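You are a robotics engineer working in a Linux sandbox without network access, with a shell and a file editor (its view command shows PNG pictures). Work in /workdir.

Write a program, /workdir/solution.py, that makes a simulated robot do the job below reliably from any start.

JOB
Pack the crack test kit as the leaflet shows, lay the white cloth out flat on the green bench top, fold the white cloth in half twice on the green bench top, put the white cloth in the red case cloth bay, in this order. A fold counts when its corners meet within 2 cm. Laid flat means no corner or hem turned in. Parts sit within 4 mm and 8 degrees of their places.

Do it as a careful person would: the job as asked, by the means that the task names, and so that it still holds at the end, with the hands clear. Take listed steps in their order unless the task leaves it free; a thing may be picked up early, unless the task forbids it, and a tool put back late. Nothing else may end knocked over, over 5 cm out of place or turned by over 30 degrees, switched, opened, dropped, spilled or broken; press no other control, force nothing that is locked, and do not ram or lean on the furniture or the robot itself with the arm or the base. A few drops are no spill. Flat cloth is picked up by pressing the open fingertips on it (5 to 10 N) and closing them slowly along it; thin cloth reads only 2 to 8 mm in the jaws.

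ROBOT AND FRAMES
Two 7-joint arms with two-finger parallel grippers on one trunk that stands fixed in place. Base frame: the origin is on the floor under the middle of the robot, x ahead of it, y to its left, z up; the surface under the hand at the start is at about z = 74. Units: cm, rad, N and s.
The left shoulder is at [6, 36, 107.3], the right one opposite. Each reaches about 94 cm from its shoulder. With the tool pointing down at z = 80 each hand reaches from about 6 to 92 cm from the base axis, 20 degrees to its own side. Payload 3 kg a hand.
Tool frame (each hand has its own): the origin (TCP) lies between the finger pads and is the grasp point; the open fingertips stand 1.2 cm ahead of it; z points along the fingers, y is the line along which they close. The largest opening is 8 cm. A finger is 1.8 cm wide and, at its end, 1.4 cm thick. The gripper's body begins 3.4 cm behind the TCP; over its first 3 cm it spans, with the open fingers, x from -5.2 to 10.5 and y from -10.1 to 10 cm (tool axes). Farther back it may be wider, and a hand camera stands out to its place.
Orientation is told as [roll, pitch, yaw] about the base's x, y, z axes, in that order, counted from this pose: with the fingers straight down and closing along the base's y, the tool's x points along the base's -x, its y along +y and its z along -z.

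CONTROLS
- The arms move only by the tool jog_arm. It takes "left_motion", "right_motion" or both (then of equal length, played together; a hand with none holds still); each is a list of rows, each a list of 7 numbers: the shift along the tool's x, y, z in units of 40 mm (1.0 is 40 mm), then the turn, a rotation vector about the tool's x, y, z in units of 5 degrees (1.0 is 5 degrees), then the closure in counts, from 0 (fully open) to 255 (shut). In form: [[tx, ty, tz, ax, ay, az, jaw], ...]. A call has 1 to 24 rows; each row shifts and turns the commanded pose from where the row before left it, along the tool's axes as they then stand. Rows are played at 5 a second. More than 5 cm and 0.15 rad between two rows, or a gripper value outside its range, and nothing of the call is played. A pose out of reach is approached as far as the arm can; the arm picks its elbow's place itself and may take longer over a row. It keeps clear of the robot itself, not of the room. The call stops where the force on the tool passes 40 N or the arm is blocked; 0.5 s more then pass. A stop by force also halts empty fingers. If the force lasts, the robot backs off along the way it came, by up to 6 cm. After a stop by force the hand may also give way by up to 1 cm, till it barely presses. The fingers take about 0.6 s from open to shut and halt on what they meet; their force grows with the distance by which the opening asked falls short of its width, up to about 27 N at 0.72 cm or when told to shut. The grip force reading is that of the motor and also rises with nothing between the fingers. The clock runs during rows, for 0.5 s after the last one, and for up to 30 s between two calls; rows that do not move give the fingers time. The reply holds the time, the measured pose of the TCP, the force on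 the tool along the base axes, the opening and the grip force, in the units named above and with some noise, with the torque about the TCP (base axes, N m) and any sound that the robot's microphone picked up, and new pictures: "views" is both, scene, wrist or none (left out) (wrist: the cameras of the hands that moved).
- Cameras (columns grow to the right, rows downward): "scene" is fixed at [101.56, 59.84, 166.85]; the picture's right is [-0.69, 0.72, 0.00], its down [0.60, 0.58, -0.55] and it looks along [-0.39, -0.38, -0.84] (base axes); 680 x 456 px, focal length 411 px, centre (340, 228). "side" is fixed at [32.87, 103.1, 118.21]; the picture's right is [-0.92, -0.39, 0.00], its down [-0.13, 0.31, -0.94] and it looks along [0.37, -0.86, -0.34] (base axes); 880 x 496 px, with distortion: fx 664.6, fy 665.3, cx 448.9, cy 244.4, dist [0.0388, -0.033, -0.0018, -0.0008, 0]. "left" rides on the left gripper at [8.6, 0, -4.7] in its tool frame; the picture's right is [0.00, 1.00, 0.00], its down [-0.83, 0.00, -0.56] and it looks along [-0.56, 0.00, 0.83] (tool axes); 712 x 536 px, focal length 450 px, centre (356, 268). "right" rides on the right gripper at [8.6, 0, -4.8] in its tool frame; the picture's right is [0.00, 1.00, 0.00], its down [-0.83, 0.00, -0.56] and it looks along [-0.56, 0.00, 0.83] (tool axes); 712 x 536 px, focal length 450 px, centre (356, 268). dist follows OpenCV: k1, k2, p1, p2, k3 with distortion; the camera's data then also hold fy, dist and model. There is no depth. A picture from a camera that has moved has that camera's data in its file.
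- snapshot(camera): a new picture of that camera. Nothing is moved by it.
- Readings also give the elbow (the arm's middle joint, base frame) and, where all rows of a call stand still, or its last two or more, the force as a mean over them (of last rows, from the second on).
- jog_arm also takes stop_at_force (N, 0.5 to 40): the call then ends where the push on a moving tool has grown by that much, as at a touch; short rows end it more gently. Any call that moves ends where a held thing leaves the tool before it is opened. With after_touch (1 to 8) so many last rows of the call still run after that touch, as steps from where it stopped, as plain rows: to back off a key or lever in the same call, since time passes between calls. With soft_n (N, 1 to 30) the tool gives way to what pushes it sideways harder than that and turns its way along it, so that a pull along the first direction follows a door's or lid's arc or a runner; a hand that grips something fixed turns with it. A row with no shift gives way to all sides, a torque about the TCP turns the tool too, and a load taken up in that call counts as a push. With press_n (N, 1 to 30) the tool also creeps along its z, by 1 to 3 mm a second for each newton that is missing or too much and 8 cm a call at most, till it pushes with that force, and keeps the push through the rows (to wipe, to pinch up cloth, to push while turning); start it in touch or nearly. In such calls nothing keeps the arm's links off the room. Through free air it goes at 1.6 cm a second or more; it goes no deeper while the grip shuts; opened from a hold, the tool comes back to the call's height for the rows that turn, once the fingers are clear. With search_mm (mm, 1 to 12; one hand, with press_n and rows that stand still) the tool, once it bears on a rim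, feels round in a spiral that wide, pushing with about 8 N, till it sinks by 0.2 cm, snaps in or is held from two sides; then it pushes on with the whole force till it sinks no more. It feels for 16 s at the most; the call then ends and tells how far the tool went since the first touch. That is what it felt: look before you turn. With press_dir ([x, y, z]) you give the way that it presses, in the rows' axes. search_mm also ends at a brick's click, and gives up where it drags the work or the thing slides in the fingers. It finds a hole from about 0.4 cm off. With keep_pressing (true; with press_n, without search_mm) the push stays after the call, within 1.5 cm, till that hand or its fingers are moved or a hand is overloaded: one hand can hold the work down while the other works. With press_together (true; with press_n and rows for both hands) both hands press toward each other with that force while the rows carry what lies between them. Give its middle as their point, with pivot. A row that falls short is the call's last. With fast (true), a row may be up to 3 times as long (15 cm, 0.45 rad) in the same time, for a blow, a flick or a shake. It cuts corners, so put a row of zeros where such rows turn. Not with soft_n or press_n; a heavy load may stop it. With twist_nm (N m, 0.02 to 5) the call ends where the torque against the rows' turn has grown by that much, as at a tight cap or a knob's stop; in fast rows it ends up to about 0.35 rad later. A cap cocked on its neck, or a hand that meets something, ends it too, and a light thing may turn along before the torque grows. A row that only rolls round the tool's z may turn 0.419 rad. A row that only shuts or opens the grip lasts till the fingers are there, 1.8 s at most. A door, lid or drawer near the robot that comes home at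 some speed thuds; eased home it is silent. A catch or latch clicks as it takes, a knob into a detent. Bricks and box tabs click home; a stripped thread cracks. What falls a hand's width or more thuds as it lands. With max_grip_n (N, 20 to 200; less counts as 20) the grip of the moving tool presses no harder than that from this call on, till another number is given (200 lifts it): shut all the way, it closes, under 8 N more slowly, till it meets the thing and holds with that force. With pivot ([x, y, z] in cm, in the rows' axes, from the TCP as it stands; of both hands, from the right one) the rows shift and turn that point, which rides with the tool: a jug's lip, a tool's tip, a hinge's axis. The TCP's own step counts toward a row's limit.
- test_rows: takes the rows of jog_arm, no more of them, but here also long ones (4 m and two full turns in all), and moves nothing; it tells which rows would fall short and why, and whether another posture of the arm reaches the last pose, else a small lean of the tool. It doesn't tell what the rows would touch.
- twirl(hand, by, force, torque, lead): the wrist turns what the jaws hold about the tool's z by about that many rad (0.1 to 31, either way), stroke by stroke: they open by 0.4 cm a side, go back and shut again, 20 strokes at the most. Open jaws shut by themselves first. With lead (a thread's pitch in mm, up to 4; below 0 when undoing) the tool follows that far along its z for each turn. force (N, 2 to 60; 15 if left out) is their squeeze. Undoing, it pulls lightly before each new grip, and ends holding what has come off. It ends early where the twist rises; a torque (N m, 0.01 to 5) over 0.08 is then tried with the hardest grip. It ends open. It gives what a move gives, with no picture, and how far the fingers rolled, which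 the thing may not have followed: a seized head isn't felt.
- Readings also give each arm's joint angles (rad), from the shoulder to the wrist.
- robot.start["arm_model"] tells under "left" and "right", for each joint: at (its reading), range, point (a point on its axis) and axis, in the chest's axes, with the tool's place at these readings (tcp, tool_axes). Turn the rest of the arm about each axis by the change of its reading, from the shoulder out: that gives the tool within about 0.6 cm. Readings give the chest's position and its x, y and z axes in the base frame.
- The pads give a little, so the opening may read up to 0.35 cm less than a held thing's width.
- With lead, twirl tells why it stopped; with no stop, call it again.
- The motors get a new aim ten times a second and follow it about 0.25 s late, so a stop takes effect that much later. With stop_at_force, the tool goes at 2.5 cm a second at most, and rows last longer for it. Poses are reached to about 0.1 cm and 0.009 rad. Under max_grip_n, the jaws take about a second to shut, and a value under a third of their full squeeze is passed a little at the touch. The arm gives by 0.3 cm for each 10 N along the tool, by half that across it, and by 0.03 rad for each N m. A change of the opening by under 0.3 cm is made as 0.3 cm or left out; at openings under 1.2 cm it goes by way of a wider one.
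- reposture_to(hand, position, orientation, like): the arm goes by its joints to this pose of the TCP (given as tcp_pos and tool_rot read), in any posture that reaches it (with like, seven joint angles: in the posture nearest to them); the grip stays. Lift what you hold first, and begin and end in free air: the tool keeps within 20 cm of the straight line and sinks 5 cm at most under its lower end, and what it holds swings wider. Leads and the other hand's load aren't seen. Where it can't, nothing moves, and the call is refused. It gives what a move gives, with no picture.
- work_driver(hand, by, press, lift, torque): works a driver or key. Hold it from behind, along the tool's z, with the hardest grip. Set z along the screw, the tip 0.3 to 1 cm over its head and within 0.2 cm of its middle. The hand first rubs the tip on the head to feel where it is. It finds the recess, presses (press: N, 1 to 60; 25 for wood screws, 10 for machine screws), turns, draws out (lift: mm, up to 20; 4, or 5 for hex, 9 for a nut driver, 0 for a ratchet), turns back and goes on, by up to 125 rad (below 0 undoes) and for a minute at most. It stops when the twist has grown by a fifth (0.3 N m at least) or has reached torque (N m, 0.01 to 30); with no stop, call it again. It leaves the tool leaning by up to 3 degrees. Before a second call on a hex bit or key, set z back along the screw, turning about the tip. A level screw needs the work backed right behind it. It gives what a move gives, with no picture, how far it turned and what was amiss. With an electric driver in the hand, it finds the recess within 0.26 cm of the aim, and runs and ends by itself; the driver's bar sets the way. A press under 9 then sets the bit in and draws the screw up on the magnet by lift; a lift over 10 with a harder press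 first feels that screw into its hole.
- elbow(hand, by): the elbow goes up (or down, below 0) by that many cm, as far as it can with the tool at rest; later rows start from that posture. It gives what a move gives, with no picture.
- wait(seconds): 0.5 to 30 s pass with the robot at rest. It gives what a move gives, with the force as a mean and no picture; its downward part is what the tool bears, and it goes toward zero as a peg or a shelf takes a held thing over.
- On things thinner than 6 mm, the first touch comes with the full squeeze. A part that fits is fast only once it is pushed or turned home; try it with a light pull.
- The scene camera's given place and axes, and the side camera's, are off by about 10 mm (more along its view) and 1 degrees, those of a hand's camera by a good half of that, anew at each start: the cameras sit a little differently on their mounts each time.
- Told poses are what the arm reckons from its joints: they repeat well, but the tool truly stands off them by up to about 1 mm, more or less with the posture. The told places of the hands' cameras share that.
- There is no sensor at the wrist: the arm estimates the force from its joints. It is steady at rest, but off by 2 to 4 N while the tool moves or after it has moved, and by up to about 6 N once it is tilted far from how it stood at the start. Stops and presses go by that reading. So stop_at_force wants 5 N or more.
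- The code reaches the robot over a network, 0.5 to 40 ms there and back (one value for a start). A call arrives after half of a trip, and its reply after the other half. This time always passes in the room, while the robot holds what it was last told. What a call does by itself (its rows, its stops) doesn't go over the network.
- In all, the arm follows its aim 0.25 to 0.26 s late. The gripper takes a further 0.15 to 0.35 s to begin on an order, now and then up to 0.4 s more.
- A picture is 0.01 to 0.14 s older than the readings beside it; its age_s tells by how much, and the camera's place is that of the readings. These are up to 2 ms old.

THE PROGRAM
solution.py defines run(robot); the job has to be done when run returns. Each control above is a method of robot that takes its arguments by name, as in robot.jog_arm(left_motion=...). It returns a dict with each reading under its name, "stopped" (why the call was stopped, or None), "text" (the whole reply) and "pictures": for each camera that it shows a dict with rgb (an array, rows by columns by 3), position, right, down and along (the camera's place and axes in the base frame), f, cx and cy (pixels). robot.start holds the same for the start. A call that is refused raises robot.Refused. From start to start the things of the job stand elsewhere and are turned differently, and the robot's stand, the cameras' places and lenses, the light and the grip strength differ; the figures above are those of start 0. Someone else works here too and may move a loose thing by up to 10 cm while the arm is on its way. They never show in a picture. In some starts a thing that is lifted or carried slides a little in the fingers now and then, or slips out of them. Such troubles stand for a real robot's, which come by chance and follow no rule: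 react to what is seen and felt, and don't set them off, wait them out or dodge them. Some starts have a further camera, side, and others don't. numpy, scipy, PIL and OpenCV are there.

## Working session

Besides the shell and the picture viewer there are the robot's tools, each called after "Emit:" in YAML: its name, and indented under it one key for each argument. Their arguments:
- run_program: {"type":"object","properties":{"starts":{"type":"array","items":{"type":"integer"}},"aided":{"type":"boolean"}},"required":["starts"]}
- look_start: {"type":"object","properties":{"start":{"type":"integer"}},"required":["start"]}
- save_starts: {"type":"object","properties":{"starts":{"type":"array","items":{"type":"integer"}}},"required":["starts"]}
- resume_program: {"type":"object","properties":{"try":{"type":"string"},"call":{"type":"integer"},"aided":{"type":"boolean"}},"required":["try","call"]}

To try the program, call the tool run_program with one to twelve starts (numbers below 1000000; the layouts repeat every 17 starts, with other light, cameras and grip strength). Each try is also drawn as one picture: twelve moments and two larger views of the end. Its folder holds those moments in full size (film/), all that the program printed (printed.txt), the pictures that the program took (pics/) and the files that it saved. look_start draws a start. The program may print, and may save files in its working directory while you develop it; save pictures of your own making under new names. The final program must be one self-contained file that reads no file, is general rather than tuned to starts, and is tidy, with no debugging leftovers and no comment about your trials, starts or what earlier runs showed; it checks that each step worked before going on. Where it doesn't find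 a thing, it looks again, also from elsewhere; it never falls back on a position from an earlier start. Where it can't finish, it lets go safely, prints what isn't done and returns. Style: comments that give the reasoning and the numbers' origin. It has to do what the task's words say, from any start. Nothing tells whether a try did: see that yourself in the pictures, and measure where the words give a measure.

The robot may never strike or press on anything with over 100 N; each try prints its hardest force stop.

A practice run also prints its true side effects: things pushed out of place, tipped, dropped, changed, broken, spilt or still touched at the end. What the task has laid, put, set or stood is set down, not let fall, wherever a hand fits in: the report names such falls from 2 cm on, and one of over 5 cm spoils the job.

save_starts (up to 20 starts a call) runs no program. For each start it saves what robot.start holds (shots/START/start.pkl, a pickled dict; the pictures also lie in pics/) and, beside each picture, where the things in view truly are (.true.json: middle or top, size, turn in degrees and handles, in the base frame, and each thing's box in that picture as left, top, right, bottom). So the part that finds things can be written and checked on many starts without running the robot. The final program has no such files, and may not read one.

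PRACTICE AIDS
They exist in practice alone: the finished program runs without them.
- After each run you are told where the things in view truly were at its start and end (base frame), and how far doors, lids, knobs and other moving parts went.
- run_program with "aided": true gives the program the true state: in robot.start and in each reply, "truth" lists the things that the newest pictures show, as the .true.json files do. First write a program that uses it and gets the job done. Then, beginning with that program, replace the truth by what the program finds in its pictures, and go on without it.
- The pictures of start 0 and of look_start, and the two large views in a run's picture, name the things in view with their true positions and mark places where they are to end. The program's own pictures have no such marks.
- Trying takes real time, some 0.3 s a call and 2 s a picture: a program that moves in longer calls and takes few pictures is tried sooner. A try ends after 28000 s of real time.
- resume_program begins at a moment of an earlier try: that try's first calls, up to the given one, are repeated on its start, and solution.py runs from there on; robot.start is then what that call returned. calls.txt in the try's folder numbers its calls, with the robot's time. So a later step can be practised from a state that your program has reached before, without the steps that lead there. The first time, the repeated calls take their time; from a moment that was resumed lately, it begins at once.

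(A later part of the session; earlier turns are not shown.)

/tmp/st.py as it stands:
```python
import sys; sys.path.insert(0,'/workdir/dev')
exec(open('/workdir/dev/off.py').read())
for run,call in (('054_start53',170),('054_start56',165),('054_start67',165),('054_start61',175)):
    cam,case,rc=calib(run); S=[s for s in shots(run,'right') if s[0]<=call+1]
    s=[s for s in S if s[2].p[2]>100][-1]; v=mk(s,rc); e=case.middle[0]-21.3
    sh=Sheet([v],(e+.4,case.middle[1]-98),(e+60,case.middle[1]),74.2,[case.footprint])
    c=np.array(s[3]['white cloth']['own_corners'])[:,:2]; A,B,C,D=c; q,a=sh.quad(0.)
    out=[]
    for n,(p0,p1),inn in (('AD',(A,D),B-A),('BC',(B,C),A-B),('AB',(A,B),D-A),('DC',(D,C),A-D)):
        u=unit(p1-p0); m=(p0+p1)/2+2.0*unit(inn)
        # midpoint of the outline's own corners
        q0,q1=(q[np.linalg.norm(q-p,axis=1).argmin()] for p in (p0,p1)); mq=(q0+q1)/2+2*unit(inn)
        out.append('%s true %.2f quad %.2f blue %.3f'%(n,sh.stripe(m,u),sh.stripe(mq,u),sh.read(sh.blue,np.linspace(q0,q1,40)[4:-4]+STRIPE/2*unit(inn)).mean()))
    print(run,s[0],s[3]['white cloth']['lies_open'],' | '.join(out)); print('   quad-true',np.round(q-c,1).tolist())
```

Emit:
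run_program:
  starts: [131,132,133,134,135,136,137,138,139,140,141,142]
  aided: true

```text
start 131: the program ran to its end; ended at 359 s after 193 calls; force stops 0; side effects: none; picture: runs/063_start131/film.png
truly, at the start (base frame, cm): blue cleaner can middle [54.0, -1.4, 81.5], turned -66.0 degrees; red dye can middle [54.6, 13.9, 81.5], turned -123.0 degrees; white developer can middle [75.8, 12.4, 81.5], turned -15.0 degrees; inspection torch middle [85.8, 9.1, 79.6], turned 121.0 degrees; stand magnifier middle [64.3, 3.7, 76.3], turned -21.0 degrees; brass block brush middle [55.1, 5.8, 76.0], turned 104.0 degrees; white cloth middle [61.6, -25.0, 74.6], its own corners [[50.8, -21.2, 74.2], [40.0, -35.1, 74.1], [73.5, -32.0, 74.1], [83.8, -13.5, 74.1]], 54% lying open; green bench top top [70.5, 5.0, 74.0], turned -90.0 degrees; red case cloth bay top [55.9, 38.8, 74.4], turned -90.0 degrees; red case middle [60.5, 35.0, 76.4], turned -90.0 degrees; test kit leaflet middle [89.0, 47.8, 87.3], turned -88.0 degrees
truly, at the end (base frame, cm): blue cleaner can middle [72.5, 45.4, 81.9], turned -62.0 degrees; red dye can middle [72.6, 35.9, 81.9], turned -119.0 degrees; white developer can middle [72.5, 26.4, 81.9], turned -14.0 degrees; inspection torch middle [64.8, 23.6, 80.0], turned 121.0 degrees; stand magnifier middle [58.4, 23.6, 76.7], turned 25.0 degrees; brass block brush middle [59.0, 4.3, 76.0], turned -57.0 degrees; white cloth middle [61.6, -25.0, 74.6], its own corners [[50.8, -21.2, 74.2], [40.0, -35.1, 74.1], [73.5, -32.0, 74.1], [83.8, -13.5, 74.1]], 54% lying open; green bench top top [70.5, 5.0, 74.0], turned -90.0 degrees; red case cloth bay top [55.9, 38.8, 74.4], turned -90.0 degrees
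Not done: packing the kit, laying the cloth flat, folding it twice, putting it in the bay (not to be seen: brush).
flip1 !pack t359

start 132: the program ran to its end; ended at 543 s after 311 calls; force stops 0; side effects: none; picture: runs/063_start132/film.png
truly, at the start (base frame, cm): blue cleaner can middle [36.2, -4.9, 81.5], turned -161.0 degrees; red dye can middle [50.0, -5.0, 81.5], turned 68.0 degrees; white developer can middle [77.5, -0.8, 81.5], turned -74.0 degrees; inspection torch middle [65.8, -2.4, 79.6], turned -8.0 degrees; stand magnifier middle [69.4, -14.0, 76.3], turned -15.0 degrees; brass block brush middle [49.4, -16.4, 76.0], turned 116.0 degrees; white cloth middle [50.4, -37.6, 74.6], its own corners [[39.1, -35.7, 74.2], [31.2, -51.5, 74.1], [63.5, -42.4, 74.1], [70.1, -22.2, 74.1]], 54% lying open; green bench top top [60.5, -10.0, 74.0], turned -90.0 degrees; red case cloth bay top [45.9, 23.8, 74.4], turned -90.0 degrees; red case middle [50.5, 20.0, 76.4], turned -90.0 degrees; test kit leaflet middle [79.3, 27.2, 87.3], turned -89.0 degrees
truly, at the end (base frame, cm): blue cleaner can middle [62.5, 30.4, 81.9], turned -161.0 degrees; red dye can middle [62.5, 20.9, 81.9], turned 68.0 degrees; white developer can middle [62.6, 11.4, 81.9], turned -62.0 degrees; inspection torch middle [54.7, 8.7, 80.0], turned 3.0 degrees; stand magnifier middle [48.6, 8.6, 76.7], turned -15.0 degrees; brass block brush middle [39.6, 8.6, 76.4], turned 90.0 degrees; white cloth middle [46.5, 24.8, 74.9], its own corners [[55.6, 16.6, 74.9], [56.2, 17.4, 74.5], [55.8, 15.6, 74.7], [55.8, 17.1, 74.9]], 26% lying open; red case cloth bay top [45.9, 23.8, 74.4], turned -90.0 degrees
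flip0 packed 273 S flat 1.0 strip 0.6/1.2 square 2.3 bay 1.8 t543

start 133: the program ran to its end; ended at 459 s after 241 calls; force stops 0; side effects: none; picture: runs/063_start133/film.png
truly, at the start (base frame, cm): blue cleaner can middle [47.8, 9.8, 81.5], turned -33.0 degrees; red dye can middle [28.6, -4.8, 81.5], turned 111.0 degrees; white developer can middle [57.6, 8.9, 81.5], turned 161.0 degrees; inspection torch middle [46.4, -5.0, 79.6], turned -57.0 degrees; stand magnifier middle [31.2, 6.5, 76.3], turned 35.0 degrees; brass block brush middle [38.3, 2.7, 76.0], turned -9.0 degrees; white cloth middle [51.3, -22.9, 74.6], its own corners [[40.0, -21.6, 74.2], [32.4, -37.3, 74.1], [64.5, -27.2, 74.1], [70.5, -6.8, 74.1]], 54% lying open; green bench top top [55.5, 5.0, 74.0], turned -90.0 degrees; red case cloth bay top [40.9, 38.8, 74.4], turned -90.0 degrees; test kit leaflet middle [74.3, 44.5, 87.3], turned -91.0 degrees; red case middle [45.5, 35.0, 76.4], turned -90.0 degrees
truly, at the end (base frame, cm): blue cleaner can middle [57.5, 45.5, 81.9], turned -36.0 degrees; red dye can middle [57.5, 35.9, 81.9], turned 111.0 degrees; white developer can middle [57.5, 26.4, 81.9], turned 160.0 degrees; inspection torch middle [49.7, 23.7, 80.0], turned -34.0 degrees; stand magnifier middle [43.4, 23.7, 76.7], turned 35.0 degrees; brass block brush middle [34.7, 23.7, 76.4], turned 90.0 degrees; white cloth middle [41.2, 39.5, 74.9], its own corners [[33.3, 28.3, 74.7], [32.4, 31.8, 75.2], [33.2, 30.2, 74.8], [33.2, 30.0, 74.7]], 26% lying open; green bench top top [55.5, 5.0, 74.0], turned -90.0 degrees; red case cloth bay top [40.9, 38.9, 74.4], turned -90.0 degrees; red case middle [45.5, 35.0, 76.4], turned -90.0 degrees
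flip1 packed 216 S flat 1.0 strip 1.0/1.2 square 2.5 bay 3.6 t459

start 134: the program ran to its end; ended at 499 s after 261 calls; force stops 0; side effects: none; picture: runs/063_start134/film.png
truly, at the start (base frame, cm): blue cleaner can middle [51.5, 18.0, 81.5], turned -11.0 degrees; red dye can middle [56.6, 4.2, 81.5], turned 56.0 degrees; white developer can middle [76.7, 16.5, 81.5], turned 130.0 degrees; inspection torch middle [65.5, 19.1, 79.6], turned 94.0 degrees; stand magnifier middle [48.1, 8.2, 76.3], turned 114.0 degrees; brass block brush middle [70.7, 7.7, 76.0], turned -67.0 degrees; white cloth middle [60.2, -17.9, 74.6], its own corners [[48.9, -16.2, 74.2], [41.0, -32.0, 74.1], [73.3, -22.6, 74.1], [79.7, -2.3, 74.1]], 53% lying open; green bench top top [65.5, 10.0, 74.0], turned -90.0 degrees; red case cloth bay top [50.9, 43.8, 74.4], turned -90.0 degrees; red case middle [55.5, 40.0, 76.4], turned -90.0 degrees
truly, at the end (base frame, cm): blue cleaner can middle [67.5, 50.4, 81.9], turned -11.0 degrees; red dye can middle [67.5, 40.9, 81.9], turned 57.0 degrees; white developer can middle [67.6, 31.4, 81.9], turned 130.0 degrees; inspection torch middle [59.6, 28.6, 80.0], turned 94.0 degrees; stand magnifier middle [53.5, 28.6, 76.7], turned -177.0 degrees; brass block brush middle [44.4, 28.6, 76.5], turned -90.0 degrees; white cloth middle [50.8, 45.2, 74.9], its own corners [[60.5, 38.3, 74.6], [59.2, 35.1, 74.5], [58.7, 34.6, 74.7], [60.0, 38.0, 74.6]], 27% lying open; green bench top top [65.5, 10.0, 74.0], turned -90.0 degrees; red case cloth bay top [50.9, 43.9, 74.4], turned -90.0 degrees; red case middle [55.5, 40.0, 76.4], turned -90.0 degrees
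flip0 packed 226 S flat 0.99 strip 1.3/1.2 square 2.1 bay 4.1 t499

start 135: the program ran to its end; ended at 605 s after 494 calls; force stops 0; side effects: kit cloth is still touched; picture: runs/063_start135/film.png
truly, at the start (base frame, cm): blue cleaner can middle [46.8, -1.9, 81.5], turned 161.0 degrees; red dye can middle [62.2, 6.4, 81.5], turned 62.0 degrees; white developer can middle [79.2, -1.1, 81.5], turned -156.0 degrees; inspection torch middle [54.9, -10.1, 79.6], turned 177.0 degrees; stand magnifier middle [70.6, -8.3, 76.3], turned -158.0 degrees; brass block brush middle [73.1, 8.8, 76.0], turned -126.0 degrees; white cloth middle [63.9, -31.1, 74.6], its own corners [[52.7, -28.3, 74.2], [43.5, -43.4, 74.1], [76.5, -37.0, 74.1], [84.8, -17.4, 74.1]], 54% lying open; green bench top top [70.5, 0.0, 74.0], turned -90.0 degrees; red case cloth bay top [55.9, 33.8, 74.4], turned -90.0 degrees; red case middle [60.5, 30.0, 76.4], turned -90.0 degrees; test kit leaflet middle [91.0, 38.6, 87.3], turned -89.0 degrees
truly, at the end (base frame, cm): blue cleaner can middle [72.5, 40.5, 81.9], turned 160.0 degrees; red dye can middle [72.6, 30.9, 81.9], turned 62.0 degrees; white developer can middle [72.6, 21.5, 81.9], turned -153.0 degrees; inspection torch middle [64.7, 18.7, 80.0], turned -160.0 degrees; stand magnifier middle [58.6, 18.6, 76.7], turned -135.0 degrees; brass block brush middle [49.8, 18.6, 76.4], turned -90.0 degrees; white cloth middle [52.0, -12.0, 78.1], its own corners [[37.1, 6.3, 71.5], [37.2, -30.5, 71.6], [62.0, -30.6, 86.0], [62.1, 4.7, 86.1]], 68% lying open; green bench top top [70.5, 0.0, 74.0], turned -90.0 degrees; red case cloth bay top [55.9, 33.9, 74.4], turned -90.0 degrees; red case middle [60.5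, 30.0, 76.4], turned -90.0 degrees
flip1 packed 540 RuntimeError: cap

start 136: the program ran to its end; ended at 524 s after 279 calls; force stops 0; side effects: none; picture: runs/063_start136/film.png
truly, at the start (base frame, cm): blue cleaner can middle [62.3, -3.9, 81.5], turned 177.0 degrees; red dye can middle [53.9, 6.2, 81.5], turned 50.0 degrees; white developer can middle [69.1, 4.5, 81.5], turned 162.0 degrees; inspection torch middle [83.4, 5.4, 79.6], turned -112.0 degrees; stand magnifier middle [79.1, 14.3, 76.3], turned 12.0 degrees; brass block brush middle [61.7, 12.3, 76.0], turned 2.0 degrees; white cloth middle [64.5, -20.3, 74.6], its own corners [[53.1, -20.0, 74.2], [47.1, -36.6, 74.1], [78.0, -23.4, 74.1], [82.1, -2.6, 74.1]], 54% lying open; green bench top top [70.5, 5.0, 74.0], turned -90.0 degrees; red case cloth bay top [55.9, 38.8, 74.4], turned -90.0 degrees; red case middle [60.5, 35.0, 76.4], turned -90.0 degrees; test kit leaflet middle [92.4, 44.8, 87.3], turned -90.0 degrees
truly, at the end (base frame, cm): blue cleaner can middle [72.6, 45.5, 81.9], turned 176.0 degrees; red dye can middle [72.5, 35.9, 81.9], turned 50.0 degrees; white developer can middle [72.6, 26.4, 81.9], turned 162.0 degrees; inspection torch middle [64.8, 23.6, 80.0], turned -112.0 degrees; stand magnifier middle [58.6, 23.8, 76.7], turned 12.0 degrees; brass block brush middle [49.6, 23.6, 76.5], turned -91.0 degrees; white cloth middle [55.5, 38.4, 74.9], its own corners [[67.2, 33.7, 74.5], [62.1, 27.8, 74.5], [61.0, 27.6, 76.5], [62.9, 28.0, 75.2]], 30% lying open; green bench top top [70.5, 5.0, 74.0], turned -90.0 degrees; red case cloth bay top [55.9, 38.9, 74.4], turned -90.0 degrees
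Not done: putting it in the bay (the cloth does not lie within the bay).
flip0 packed 224 S flat 1.0 strip 0.9/1.1 square 2.0 !put_in_bay t524

start 137: the program ran to its end; ended at 471 s after 244 calls; force stops 0; side effects: none; picture: runs/063_start137/film.png
truly, at the start (base frame, cm): blue cleaner can middle [44.2, 1.9, 81.5], turned -177.0 degrees; red dye can middle [59.7, -5.0, 81.5], turned -22.0 degrees; white developer can middle [68.3, -8.5, 81.5], turned -19.0 degrees; inspection torch middle [53.0, -16.0, 79.6], turned 59.0 degrees; stand magnifier middle [66.2, 4.3, 76.3], turned -122.0 degrees; brass block brush middle [40.2, -16.1, 76.0], turned -31.0 degrees; white cloth middle [55.8, -35.0, 74.6], its own corners [[45.0, -31.4, 74.2], [34.5, -45.6, 74.1], [67.9, -41.7, 74.1], [77.8, -23.0, 74.1]], 54% lying open; green bench top top [65.5, -5.0, 74.0], turned -90.0 degrees; red case cloth bay top [50.9, 28.8, 74.4], turned -90.0 degrees; red case middle [55.5, 25.0, 76.4], turned -90.0 degrees; test kit leaflet middle [84.6, 33.9, 87.3], turned -90.0 degrees
truly, at the end (base frame, cm): blue cleaner can middle [67.5, 35.4, 81.9], turned -177.0 degrees; red dye can middle [67.5, 26.0, 81.9], turned -21.0 degrees; white developer can middle [67.6, 16.4, 81.9], turned -19.0 degrees; inspection torch middle [59.7, 13.6, 80.0], turned 82.0 degrees; stand magnifier middle [53.5, 13.6, 76.7], turned 39.0 degrees; brass block brush middle [44.7, 13.6, 76.4], turned 90.0 degrees; white cloth middle [50.8, 28.8, 74.9], its own corners [[41.6, 19.8, 74.5], [41.6, 21.5, 75.2], [42.3, 19.5, 74.8], [42.0, 19.5, 74.7]], 25% lying open; green bench top top [65.5, -5.0, 74.0], turned -90.0 degrees; red case cloth bay top [50.9, 28.8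, 74.4], turned -90.0 degrees
flip1 packed 213 S flat 1.0 strip 0.9/0.9 square 1.7 bay 2.1 t471

start 138: the program ran to its end; ended at 467 s after 243 calls; force stops 0; side effects: none; picture: runs/063_start138/film.png
truly, at the start (base frame, cm): blue cleaner can middle [62.7, -0.9, 81.5], turned 39.0 degrees; red dye can middle [53.6, 5.8, 81.5], turned -50.0 degrees; white developer can middle [44.2, 0.7, 81.5], turned -156.0 degrees; inspection torch middle [71.4, 9.2, 79.6], turned 99.0 degrees; stand magnifier middle [55.2, -7.4, 76.3], turned -77.0 degrees; brass block brush middle [42.8, -10.8, 76.0], turned -20.0 degrees; white cloth middle [60.1, -25.0, 74.6], its own corners [[48.9, -22.8, 74.2], [40.4, -38.3, 74.1], [73.2, -30.1, 74.1], [80.2, -10.2, 74.1]], 54% lying open; green bench top top [65.5, 0.0, 74.0], turned -90.0 degrees; red case cloth bay top [50.9, 33.8, 74.4], turned -90.0 degrees; red case middle [55.5, 30.0, 76.4], turned -90.0 degrees; test kit leaflet middle [86.1, 32.7, 87.3], turned -89.0 degrees
truly, at the end (base frame, cm): blue cleaner can middle [67.5, 40.5, 81.9], turned 51.0 degrees; red dye can middle [67.5, 30.9, 81.9], turned -61.0 degrees; white developer can middle [67.6, 21.4, 81.9], turned -157.0 degrees; inspection torch middle [59.8, 18.6, 80.0], turned 110.0 degrees; stand magnifier middle [53.5, 18.6, 76.7], turned -77.0 degrees; brass block brush middle [44.7, 18.6, 76.4], turned 90.0 degrees; white cloth middle [51.3, 34.6, 74.9], its own corners [[60.9, 26.2, 74.6], [60.6, 27.5, 74.5], [60.4, 26.1, 74.5], [59.5, 25.2, 74.6]], 25% lying open; green bench top top [65.5, 0.0, 74.0], turned -90.0 degrees; red case cloth bay top [50.9, 33.8, 74.4], turned -90.0 degrees
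flip0 packed 208 S flat 1.0 strip 0.9/1.1 square 3.6 bay 2.5 t466

start 139: the program ran to its end; ended at 510 s after 268 calls; force stops 0; side effects: none; picture: runs/063_start139/film.png
truly, at the start (base frame, cm): blue cleaner can middle [37.2, -11.1, 81.5], turned 73.0 degrees; red dye can middle [57.2, -3.4, 81.5], turned 30.0 degrees; white developer can middle [56.6, -12.1, 81.5], turned -7.0 degrees; inspection torch middle [71.7, -6.1, 79.6], turned 84.0 degrees; stand magnifier middle [49.1, -3.9, 76.3], turned -22.0 degrees; brass block brush middle [43.0, -17.3, 76.0], turned -88.0 degrees; white cloth middle [51.9, -35.9, 74.6], its own corners [[40.6, -33.9, 74.2], [32.3, -49.5, 74.1], [64.8, -41.0, 74.1], [71.9, -21.0, 74.1]], 54% lying open; green bench top top [60.5, -10.0, 74.0], turned -90.0 degrees; red case cloth bay top [45.9, 23.8, 74.4], turned -90.0 degrees; red case middle [50.5, 20.0, 76.4], turned -90.0 degrees
truly, at the end (base frame, cm): blue cleaner can middle [62.5, 30.4, 81.9], turned 73.0 degrees; red dye can middle [62.5, 21.0, 81.9], turned 30.0 degrees; white developer can middle [62.5, 11.5, 81.9], turned -7.0 degrees; inspection torch middle [54.7, 8.6, 80.0], turned 96.0 degrees; stand magnifier middle [48.4, 8.6, 76.7], turned -21.0 degrees; brass block brush middle [39.7, 8.6, 76.5], turned -90.0 degrees; white cloth middle [47.1, 24.3, 75.0], its own corners [[39.3, 14.0, 74.5], [38.2, 15.9, 75.1], [39.2, 14.3, 74.8], [39.9, 14.4, 74.7]], 25% lying open; green bench top top [60.5, -10.0, 74.0], turned -90.0 degrees; red case cloth bay top [45.9, 23.8, 74.4], turned -90.0 degrees
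flip1 packed 236 S flat 1.0 strip 0.9/1.0 square 2.1 bay 2.3 t509

start 140: the program ran to its end; ended at 480 s after 265 calls; force stops 0; side effects: none; picture: runs/063_start140/film.png
truly, at the start (base frame, cm): blue cleaner can middle [42.8, -0.1, 81.5], turned 172.0 degrees; red dye can middle [51.5, 7.1, 81.5], turned 2.0 degrees; white developer can middle [62.9, 5.4, 81.5], turned 22.0 degrees; inspection torch middle [75.2, 5.0, 79.6], turned -5.0 degrees; stand magnifier middle [64.2, -1.6, 76.3], turned -1.0 degrees; brass block brush middle [52.8, -4.5, 76.0], turned -30.0 degrees; white cloth middle [62.6, -30.4, 74.6], its own corners [[51.7, -26.7, 74.2], [41.2, -40.9, 74.1], [74.6, -37.3, 74.1], [84.5, -18.4, 74.1]], 54% lying open; green bench top top [65.5, 0.0, 74.0], turned -90.0 degrees; red case cloth bay top [50.9, 33.8, 74.4], turned -90.0 degrees; red case middle [55.5, 30.0, 76.4], turned -90.0 degrees; test kit leaflet middle [86.5, 30.5, 87.3], turned -93.0 degrees
truly, at the end (base frame, cm): blue cleaner can middle [67.6, 40.5, 81.9], turned 172.0 degrees; red dye can middle [67.5, 31.0, 81.9], turned 0.0 degrees; white developer can middle [67.6, 21.5, 81.9], turned 22.0 degrees; inspection torch middle [59.6, 18.6, 80.0], turned -6.0 degrees; stand magnifier middle [53.5, 18.5, 76.7], turned -4.0 degrees; brass block brush middle [44.5, 18.6, 76.5], turned -90.0 degrees; white cloth middle [51.4, 34.4, 75.0], its own corners [[60.3, 26.6, 74.9], [61.2, 26.5, 74.5], [60.8, 25.2, 74.5], [60.1, 26.3, 74.8]], 26% lying open; green bench top top [65.5, 0.0, 74.0], turned -90.0 degrees; red case cloth bay top [50.9, 33.8, 74.4], turned -90.0 degrees
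flip0 packed 235 S flat 0.99 strip 0.8/0.9 square 3.3 bay 1.5 t480

start 141: the program ran to its end; ended at 546 s after 286 calls; force stops 0; side effects: none; picture: runs/063_start141/film.png
truly, at the start (base frame, cm): blue cleaner can middle [61.9, 8.2, 81.5], turned 164.0 degrees; red dye can middle [66.8, -1.0, 81.5], turned 25.0 degrees; white developer can middle [44.6, 1.7, 81.5], turned 43.0 degrees; inspection torch middle [54.7, 10.8, 79.6], turned -81.0 degrees; stand magnifier middle [38.5, 15.0, 76.3], turned -17.0 degrees; brass block brush middle [46.7, 11.2, 76.0], turned 71.0 degrees; white cloth middle [59.8, -27.9, 74.6], its own corners [[48.9, -24.7, 74.2], [38.7, -38.7, 74.1], [72.0, -34.5, 74.1], [81.5, -15.5, 74.1]], 53% lying open; green bench top top [65.5, 5.0, 74.0], turned -90.0 degrees; red case cloth bay top [50.9, 38.8, 74.4], turned -90.0 degrees; red case middle [55.5, 35.0, 76.4], turned -90.0 degrees; test kit leaflet middle [85.0, 34.4, 87.3], turned -89.0 degrees
truly, at the end (base frame, cm): blue cleaner can middle [67.6, 45.6, 81.9], turned 165.0 degrees; red dye can middle [67.6, 36.0, 81.9], turned 24.0 degrees; white developer can middle [67.5, 26.4, 81.9], turned 43.0 degrees; inspection torch middle [59.6, 23.6, 80.0], turned -58.0 degrees; stand magnifier middle [53.5, 23.6, 76.7], turned -85.0 degrees; brass block brush middle [44.6, 23.7, 76.4], turned 90.0 degrees; white cloth middle [50.8, 38.7, 74.8], its own corners [[42.4, 28.2, 74.6], [41.1, 32.0, 75.1], [41.5, 30.5, 74.6], [42.9, 28.6, 74.8]], 27% lying open; green bench top top [65.5, 5.0, 74.0], turned -90.0 degrees; red case cloth bay top [50.9, 38.8, 74.4], turned -90.0 degrees
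flip1 packed 280 S flat 0.99 strip 0.5/0.9 square 3.6 bay 4.0 t545

start 142: the program ran to its end; ended at 482 s after 255 calls; force stops 0; side effects: none; picture: runs/063_start142/film.png
truly, at the start (base frame, cm): blue cleaner can middle [54.0, 9.9, 81.5], turned -49.0 degrees; red dye can middle [42.7, 7.0, 81.5], turned -95.0 degrees; white developer can middle [77.5, 7.0, 81.5], turned 131.0 degrees; inspection torch middle [63.5, 9.3, 79.6], turned -114.0 degrees; stand magnifier middle [58.0, 0.5, 76.3], turned 123.0 degrees; brass block brush middle [49.6, -3.9, 76.0], turned -47.0 degrees; white cloth middle [62.0, -27.8, 74.6], its own corners [[50.6, -28.3, 74.2], [45.9, -45.3, 74.1], [75.9, -29.8, 74.1], [78.2, -8.7, 74.1]], 54% lying open; green bench top top [70.5, 5.0, 74.0], turned -90.0 degrees; red case cloth bay top [55.9, 38.8, 74.4], turned -90.0 degrees; red case middle [60.5, 35.0, 76.4], turned -90.0 degrees
truly, at the end (base frame, cm): blue cleaner can middle [72.6, 45.6, 81.9], turned -49.0 degrees; red dye can middle [72.6, 36.0, 81.9], turned -95.0 degrees; white developer can middle [72.6, 26.5, 81.9], turned 131.0 degrees; inspection torch middle [64.7, 23.7, 80.0], turned -114.0 degrees; stand magnifier middle [58.4, 23.6, 76.7], turned 111.0 degrees; brass block brush middle [49.6, 23.7, 76.4], turned -90.0 degrees; white cloth middle [55.8, 39.4, 75.0], its own corners [[64.2, 31.0, 75.5], [64.7, 30.3, 74.5], [63.7, 29.3, 74.6], [63.8, 30.4, 75.2]], 25% lying open; green bench top top [70.5, 5.0, 74.0], turned -90.0 degrees; red case cloth bay top [55.9, 38.8, 74.4], turned -90.0 degrees
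flip0 packed 213 S flat 0.99 strip 1.1/1.1 square 2.4 bay 1.8 t481
```

```bash
cd /workdir; python tools/st.py 063; python tools/slips.py 063
```

```text
131 flip1 !pack
132 flip0 packe
     w 0.23 0.24  232 hanging   A-D (-0.9  0.4  0.9) B-C (-0.8  0.8  0.2)  239 strip     A-D ( 0.5  0.3  0.1) B-C (-0.4  1.1  0.2)
  252 before    A-D (-0.3  0.5  0.1) B-C (-1.1 -0.3  0.3) len 37.2 37.9     w 0.33 0.44
  262 hanging    A( 0.4  0.1) D(-0.5  0.5) C(-0.7  0.1) B( 0.7 -0.6) 2.6
  269 square     A(-0.0  0.1) D(-0.8  0.5) C(-0.4 -0.1) B( 1.2 -0.6) 2.3
  288 bay pinch  A( 0.6 -0.1) D(-0.1  0.4) C(-1.0  0.1) B( 0.7 -0.4) 1.8     w 0.44 4.20 10  291 bay landed A( 0.8 -0.4) D( 0.1  0.2) C(-1.4  0.2) B( 0.4 -0.2) 2.2
  299 dropped    A( 0.8 -0.4) D( 0.1  0.2) C(-1.4  0.2) B( 0.4 -0.2) 2.2
  310 bay        A(-0.1  0.3) D( 0.4  0.1) C(-1.1  0.1) B( 0.7 -0.3) 1.9
133 flip1 packe
     w 0.25 0.25  173 hanging   A-D (-1.1  0.5  1.2) B-C (-0.6  1.0  0.0)  180 strip     A-D ( 0.9  0.4  0.1) B-C (-0.5  1.1  0.2)
  194 before    A-D ( 0.4 -0.9  0.1) B-C ( 1.1  0.5  0.2) len 36.9 37.6     w 0.45 0.39
  204 hanging    A(-1.0 -0.5) D(-0.5  0.2) C(-0.3 -0.7) B( 1.7  0.9) 3.8
  212 square     A(-0.7 -0.6) D(-0.2 -0.3) C(-0.3 -0.1) B( 1.3  0.9) 2.6
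  230 bay pinch  A(-0.8 -0.4) D(-0.3 -0.2) C(-0.3 -0.0) B( 1.4  0.7) 2.6     w 0.39 4.20 10  233 bay landed A(-1.8 -0.2) D(-0.1 -0.2) C( 0.1 -0.2) B( 1.7  0.5) 3.6
  239 bay        A(-1.8 -0.3) D(-0.1 -0.2) C( 0.1 -0.2) B( 1.7  0.6) 3.6
134 flip0 packe
     w 0.25 0.25  184 hanging   A-D (-0.9  0.7  1.1) B-C (-0.7  1.2 -0.2)  191 strip     A-D ( 1.1  0.6  0.0) B-C (-0.5  1.1  0.2)
  204 before    A-D (-0.5  1.0  0.0) B-C (-1.0 -0.4  0.3) len 37.3 37.7     w 0.32 0.47
  213 hanging    A( 0.4 -0.0) D(-0.8  0.5) C(-0.8  0.3) B( 1.1 -0.7) 2.7
  220 square     A(-0.0  0.2) D(-0.7  0.5) C(-0.4 -0.0) B( 1.2 -0.5) 2.1
  238 bay pinch  A(-0.1  0.1) D(-0.7  0.5) C(-0.4  0.1) B( 1.1 -0.5) 2.1     w 0.25 4.20 10  251 bay pinch  A( 0.9 -0.4) D( 0.4  0.0) C(-1.5  0.4) B( 0.1 -0.2) 2.6     w 0.36 5.40 10  254 bay landed A( 1.8 -0.9) D( 1.5 -0.4) C(-1.9  0.9) B(-1.4  0.4) 4.1
  260 bay        A( 1.8 -0.9) D( 1.5 -0.4) C(-1.9  0.9) B(-1.4  0.4) 4.1
135 flip1 packe
136 flip0 packe
     w 0.26 0.26  186 hanging   A-D (-0.6  0.3  0.9) B-C (-0.3  1.1 -0.3)  193 strip     A-D ( 0.9  0.3  0.1) B-C (-0.4  1.0  0.2)
  206 before    A-D (-0.3  0.9  0.1) B-C (-1.0 -0.4  0.3) len 37.3 37.9     w 0.42 0.45
  215 hanging    A( 0.3 -0.4) D(-0.7  0.3) C(-0.7  0.7) B( 1.0 -0.5) 2.3
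  222 square     A(-0.0 -0.4) D(-0.6 -0.1) C(-0.5  0.8) B( 1.2 -0.3) 2.0
  240 bay pinch  A( 0.4 -0.7) D(-0.8  0.0) C(-0.7  0.9) B( 1.0 -0.3) 2.1     w 0.99 4.20 10  243 bay landed A( 2.7 -2.9) D(-1.2  1.1) C(-0.9  1.5) B(-0.5  0.3) 6.2
  249 dropped    A( 2.7 -3.0) D(-1.2  1.1) C(-0.9  1.5) B(-0.5  0.3) 6.2
  260 dropped    A( 3.5 -3.5) D(-1.2  0.7) C(-1.2  2.1) B(-0.9  0.8) 7.6
  271 dropped    A( 4.1 -3.8) D(-1.1  0.4) C(-1.5  2.3) B(-1.3  1.1) 8.5
137 flip1 packe
     w 0.28 0.25  178 hanging   A-D (-1.1  0.2  0.9) B-C (-0.8  0.8 -0.1)  185 strip     A-D ( 0.8  0.4  0.1) B-C (-0.3  0.9  0.3)
  199 before    A-D ( 0.4 -0.8  0.1) B-C ( 0.9  0.4  0.3) len 37.1 37.6     w 0.45 0.36
  208 hanging    A(-0.4 -0.2) D(-0.9 -0.4) C(-0.7 -0.5) B( 1.8  1.0) 3.3
  216 square     A( 0.1  0.2) D(-0.5 -0.4) C(-0.6 -0.4) B( 0.8  0.5) 1.7
  234 bay pinch  A( 0.2  0.3) D(-0.5 -0.3) C(-0.6 -0.4) B( 0.8  0.5) 1.7     w 0.98 4.20 10  237 bay landed A(-0.3  0.3) D(-0.5 -0.1) C(-0.6 -0.4) B( 1.4  0.3) 2.2
  243 bay        A(-0.3  0.3) D(-0.6 -0.1) C(-0.6 -0.4) B( 1.4  0.3) 2.2
138 flip0 packe
     w 0.29 0.23  179 hanging   A-D (-1.2  0.2  0.6) B-C (-0.8  0.8 -0.2)  186 strip     A-D ( 0.8  0.4  0.3) B-C (-0.4  1.0  0.3)
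  199 before    A-D (-0.4  0.8  0.3) B-C (-0.9 -0.3  0.3) len 37.3 37.7     w 0.34 1.07
  208 hanging    A(-0.8  1.5) D(-1.0  1.2) C( 0.2 -1.0) B( 1.7 -1.7) 5.5
  215 square     A(-1.1  0.7) D(-1.2  0.9) C( 0.5 -0.4) B( 1.8 -1.1) 3.6
  233 bay pinch  A(-1.0  0.7) D(-1.3  0.9) C( 0.4 -0.5) B( 1.8 -1.2) 3.7     w 0.31 4.20 10  236 bay landed A( 0.0 -0.5) D(-1.0  0.9) C(-0.2 -0.0) B( 1.2 -0.2) 2.5
  242 bay        A(-0.1 -0.5) D(-1.1  0.9) C(-0.2 -0.0) B( 1.2 -0.2) 2.6
139 flip1 packe
     w 0.24 0.24  200 hanging   A-D (-0.5  0.4  1.0) B-C (-1.1  0.9  0.2)  207 strip     A-D ( 0.7  0.5  0.0) B-C (-0.3  1.0  0.4)
  223 before    A-D ( 0.5 -0.7  0.0) B-C ( 1.1  0.5  0.3) len 37.1 37.7     w 0.58 0.31
  233 hanging    A(-0.5 -0.2) D(-0.6 -0.2) C(-0.7 -0.6) B( 1.6  1.0) 3.1
  240 square     A(-0.1 -0.4) D(-0.5 -0.6) C(-0.4  0.0) B( 1.1  0.8) 2.2
  258 bay pinch  A(-0.1 -0.2) D(-0.5 -0.5) C(-0.5  0.1) B( 1.2  0.8) 2.3     w 0.31 4.20 10  261 bay landed A(-0.7 -0.1) D(-0.3 -0.8) C(-0.4 -0.1) B( 1.3  0.9) 2.4
  267 bay        A(-0.7 -0.1) D(-0.2 -0.8) C(-0.3 -0.1) B( 1.2  0.9) 2.3
140 flip0 packe
     w 0.23 0.23  201 hanging   A-D ( 0.0  0.5  0.7) B-C (-1.6  0.7 -0.1)  208 strip     A-D ( 0.7  0.4  0.0) B-C (-0.3  0.9  0.3)
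  221 before    A-D (-0.4  0.7  0.1) B-C (-0.9 -0.3  0.3) len 37.3 37.7     w 0.34 0.42
  230 hanging    A(-0.7  1.1) D(-0.7  0.8) C(-0.3 -0.4) B( 1.7 -1.6) 4.0
  237 square     A(-0.7  0.8) D(-0.8  0.9) C(-0.1 -0.4) B( 1.6 -1.3) 3.3
  255 bay pinch  A(-0.5  0.7) D(-0.6  0.8) C(-0.3 -0.4) B( 1.3 -1.2) 2.8     w 0.36 4.20 10  258 bay landed A( 0.5  0.3) D( 0.2  0.5) C(-0.9 -0.2) B( 0.4 -0.6) 1.5
  264 bay        A( 0.5  0.3) D( 0.2  0.5) C(-0.9 -0.2) B( 0.4 -0.6) 1.5
141 flip1 packe
     w 0.22 0.22  220 hanging   A-D (-0.6  0.3  0.7) B-C (-1.2  0.6  0.0)  227 strip     A-D ( 0.5  0.2  0.1) B-C (-0.3  0.8  0.3)
  241 before    A-D ( 0.2 -0.5  0.1) B-C ( 0.8  0.4  0.3) len 37.2 37.8     w 0.44 0.33
  250 hanging    A(-1.3 -1.2) D(-1.5 -1.0) C( 0.5  0.8) B( 2.5  1.5) 5.7
  257 square     A(-0.8 -0.5) D(-1.2 -1.0) C( 0.3  0.4) B( 1.8  1.0) 3.6
  276 bay pinch  A(-0.9 -0.5) D(-1.2 -0.9) C( 0.3  0.5) B( 1.8  0.9) 3.5     w 0.33 4.20 10  279 bay landed A(-1.7 -0.4) D(-1.2 -0.9) C( 0.8  0.5) B( 2.1  0.9) 4.0
  285 bay        A(-1.6 -0.4) D(-1.2 -0.9) C( 0.7  0.5) B( 2.2  0.9) 4.0
142 flip0 packe
     w 0.22 0.22  191 hanging   A-D (-0.1  0.8  1.0) B-C (-0.8  0.9  0.0)  198 strip     A-D ( 0.9  0.6 -0.1) B-C (-0.4  1.0  0.3)
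  211 before    A-D (-0.5  1.0 -0.1) B-C (-1.0 -0.4  0.3) len 37.3 37.7     w 0.37 0.44
  220 hanging    A( 0.1  0.1) D(-0.6  0.5) C(-0.5  0.4) B( 1.1 -1.1) 2.6
  227 square     A(-0.1  0.1) D(-0.8  0.4) C(-0.4  0.3) B( 1.2 -0.9) 2.4
  245 bay pinch  A(-0.0  0.1) D(-0.7  0.4) C(-0.4  0.3) B( 1.2 -0.9) 2.4     w 0.41 4.20 10  248 bay landed A( 0.8 -0.1) D( 0.1  0.3) C(-1.0  0.4) B( 0.0 -0.6) 2.1
  254 bay        A( 0.8 -0.1) D( 0.1  0.3) C(-0.9  0.4) B( 0.1 -0.6) 2.0
063_start131 34: cleaner can 0.4 (lift 4.5, 8s); 129: block brush 9.0 (lift 9.0, 3s); 150:MOVED  block brush 6.8; 166:MOVED  block brush 6.8
063_start132 148:MOVED  block brush 7.3
063_start133 32: cleaner can 0.4 (lift 7.0, 5s)
063_start134 
063_start135 37: cleaner can 0.4 (lift 0.8, 12s); 66:eveloper can 2.7 (lift 2.9, 2s)
063_start136 
063_start137 
063_start138 32: cleaner can 0.6 (lift 6.9, 5s); 50:red dye can 0.4 (lift 4.6, 6s)
063_start139 97:MOVED nd magnifier 6.1
063_start140 48:red dye can 9.0 (lift 9.0, 3s)
063_start141 30: cleaner can 2.9 (lift 3.0, 2s); 65:red dye can 0.4 (lift 4.6, 6s); 99:ection torch 9.0 (lift 9.0, 3s)
063_start142 
```

```bash
cd /workdir && grep -v is_there runs/063_start131/notes.txt | sed -n '50,200p' | cut -c1-210
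```

```text
[98 166s] transfer  -> True
[100 170s] plan_transfer  -> (2.73 P[64.4, 3.6, 77.6] y-1.30 t0.45 r0.00 g4.6 P[58.5, 23.6, 78.2] y-0.50 t0.45 r0.00 g3.8)
[107 179s] find_in_fingers (magnifier[64.35, 3.59, 76.96] 0.10 False) -> (magnifier[64.3, 3.73, 77.18] up[-0.01, 0.05, 1.0] 0.97)
[107 179s] take  -> (magnifier[64.3, 3.73, 77.18] up[-0.01, 0.05, 1.0] -)
[109 182s] find_in_fingers (magnifier[58.5, 23.71, 79.37] up[-0.04, 0.03, 1.0] 0.15 False) -> (magnifier[58.56, 23.67, 79.33] up[-0.04, 0.02, 1.0] 0.56)
[109 182s] Case.fitted  -> (case[60.52, 34.91] 0.003 0.92)
[112 186s] STOP stopped in row 3 (left hand): the force on the tool changed by as much as was asked; the commanded pose now lies on the row's line, as far along as the tool got
[116 191s] lower_into  -> True
[119 194s] transfer  -> True
[121 197s] plan_transfer  -> (0.39 P[55.2, 5.8, 76.3] y0.24 t0.00 r0.00 g4.1 P[49.7, 23.6, 78.0] y0.00 t0.00 r0.00 g3.3)
[128 206s] find_in_fingers (brush[55.13, 5.84, 76.96]y0.25 0.10 False) -> (brush[55.24, 5.83, 76.89]y0.25 0.59)
[128 206s] take  -> (brush[55.24, 5.83, 76.89]y0.25 -)
[129 208s] STOP stopped in row 4 (left hand): the held thing left the tool; the commanded pose is now the measured one
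[131 211s] transfer  -> False
[139 222s] is_perched  -> False
[139 222s] is_perched  -> False
[145 232s] search_part  -> (brush[52.69, 15.76, 74.0]y0.48 0.45)
[145 232s] search_part  -> (brush[50.76, 18.52, 75.26]y-2.61 up[0.51, -0.86, 0.0] 0.70)
[145 232s] search_part  -> (brush[51.88, 16.56, 77.9]y-1.84 up[-0.26, -0.96, 0.0] 0.44)
[145 232s] search_part  -> (brush[52.16, 16.17, 77.97]y0.55 up[0.0, -0.0, -1.0] 0.58)
[145 232s] find_again  -> None
[149 248s] STOP stopped in row 8 (left hand): the force on the tool changed by as much as was asked; the commanded pose now lies on the row's line, as far along as the tool got
[151 253s] rub_brush  -> None
[151 253s] turn_brush (brush[50.76, 18.52, 75.26]y-2.61 up[0.51, -0.86, 0.0]) -> None
[155 258s] is_perched  -> False
[155 258s] is_perched  -> False
[161 269s] search_part  -> (brush[56.52, 9.04, 74.0]y0.55 0.29)
[161 269s] search_part  -> (brush[53.97, 12.25, 75.26]y-2.47 up[0.62, -0.78, 0.0] 0.55)
[161 269s] search_part  -> (brush[55.15, 11.39, 77.9]y-0.23 up[0.97, -0.23, 0.0] 0.40)
[161 269s] search_part  -> (brush[55.55, 10.28, 77.97]y0.56 up[0.0, -0.0, -1.0] 0.66)
[161 269s] find_again  -> None
[165 288s] STOP stopped in row 15 (right hand): the force on the tool changed by as much as was asked; the commanded pose now lies on the row's line, as far along as the tool got
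[167 293s] rub_brush  -> None
[167 293s] turn_brush (brush[55.55, 10.28, 77.97]y0.56 up[0.0, -0.0, -1.0]) -> None
[172 303s] is_perched  -> False
[172 303s] is_perched  -> False
[178 315s] search_part  -> (None 0.00)
[178 315s] search_part  -> (brush[58.54, 6.35, 75.26]y-2.81 up[0.33, -0.94, 0.0] 0.42)
[178 315s] search_part  -> (brush[59.24, 5.86, 77.9]y-0.08 up[1.0, -0.08, 0.0] 0.40)
[178 315s] search_part  -> (brush[59.34, 3.92, 77.97]y0.70 up[0.0, -0.0, -1.0] 0.43)
[186 333s] search_part  -> (None 0.00)
[186 333s] search_part  -> (brush[58.42, 6.39, 75.26]y-2.82 up[0.31, -0.95, 0.0] 0.39)
[186 333s] search_part  -> (brush[60.77, 3.43, 77.9]y1.38 up[0.19, 0.98, 0.0] 0.36)
[186 333s] search_part  -> (None 0.00)
[192 348s] search_part  -> (None 0.00)
[192 348s] search_part  -> (brush[60.82, 2.79, 75.26]y0.83 up[-0.74, 0.67, 0.0] 0.39)
[192 348s] search_part  -> (brush[59.66, 2.59, 77.9]y2.13 up[-0.53, 0.85, 0.0] 0.36)
[192 348s] search_part  -> (None 0.00)
[192 348s] RAISED pack not to be seen: brush
```

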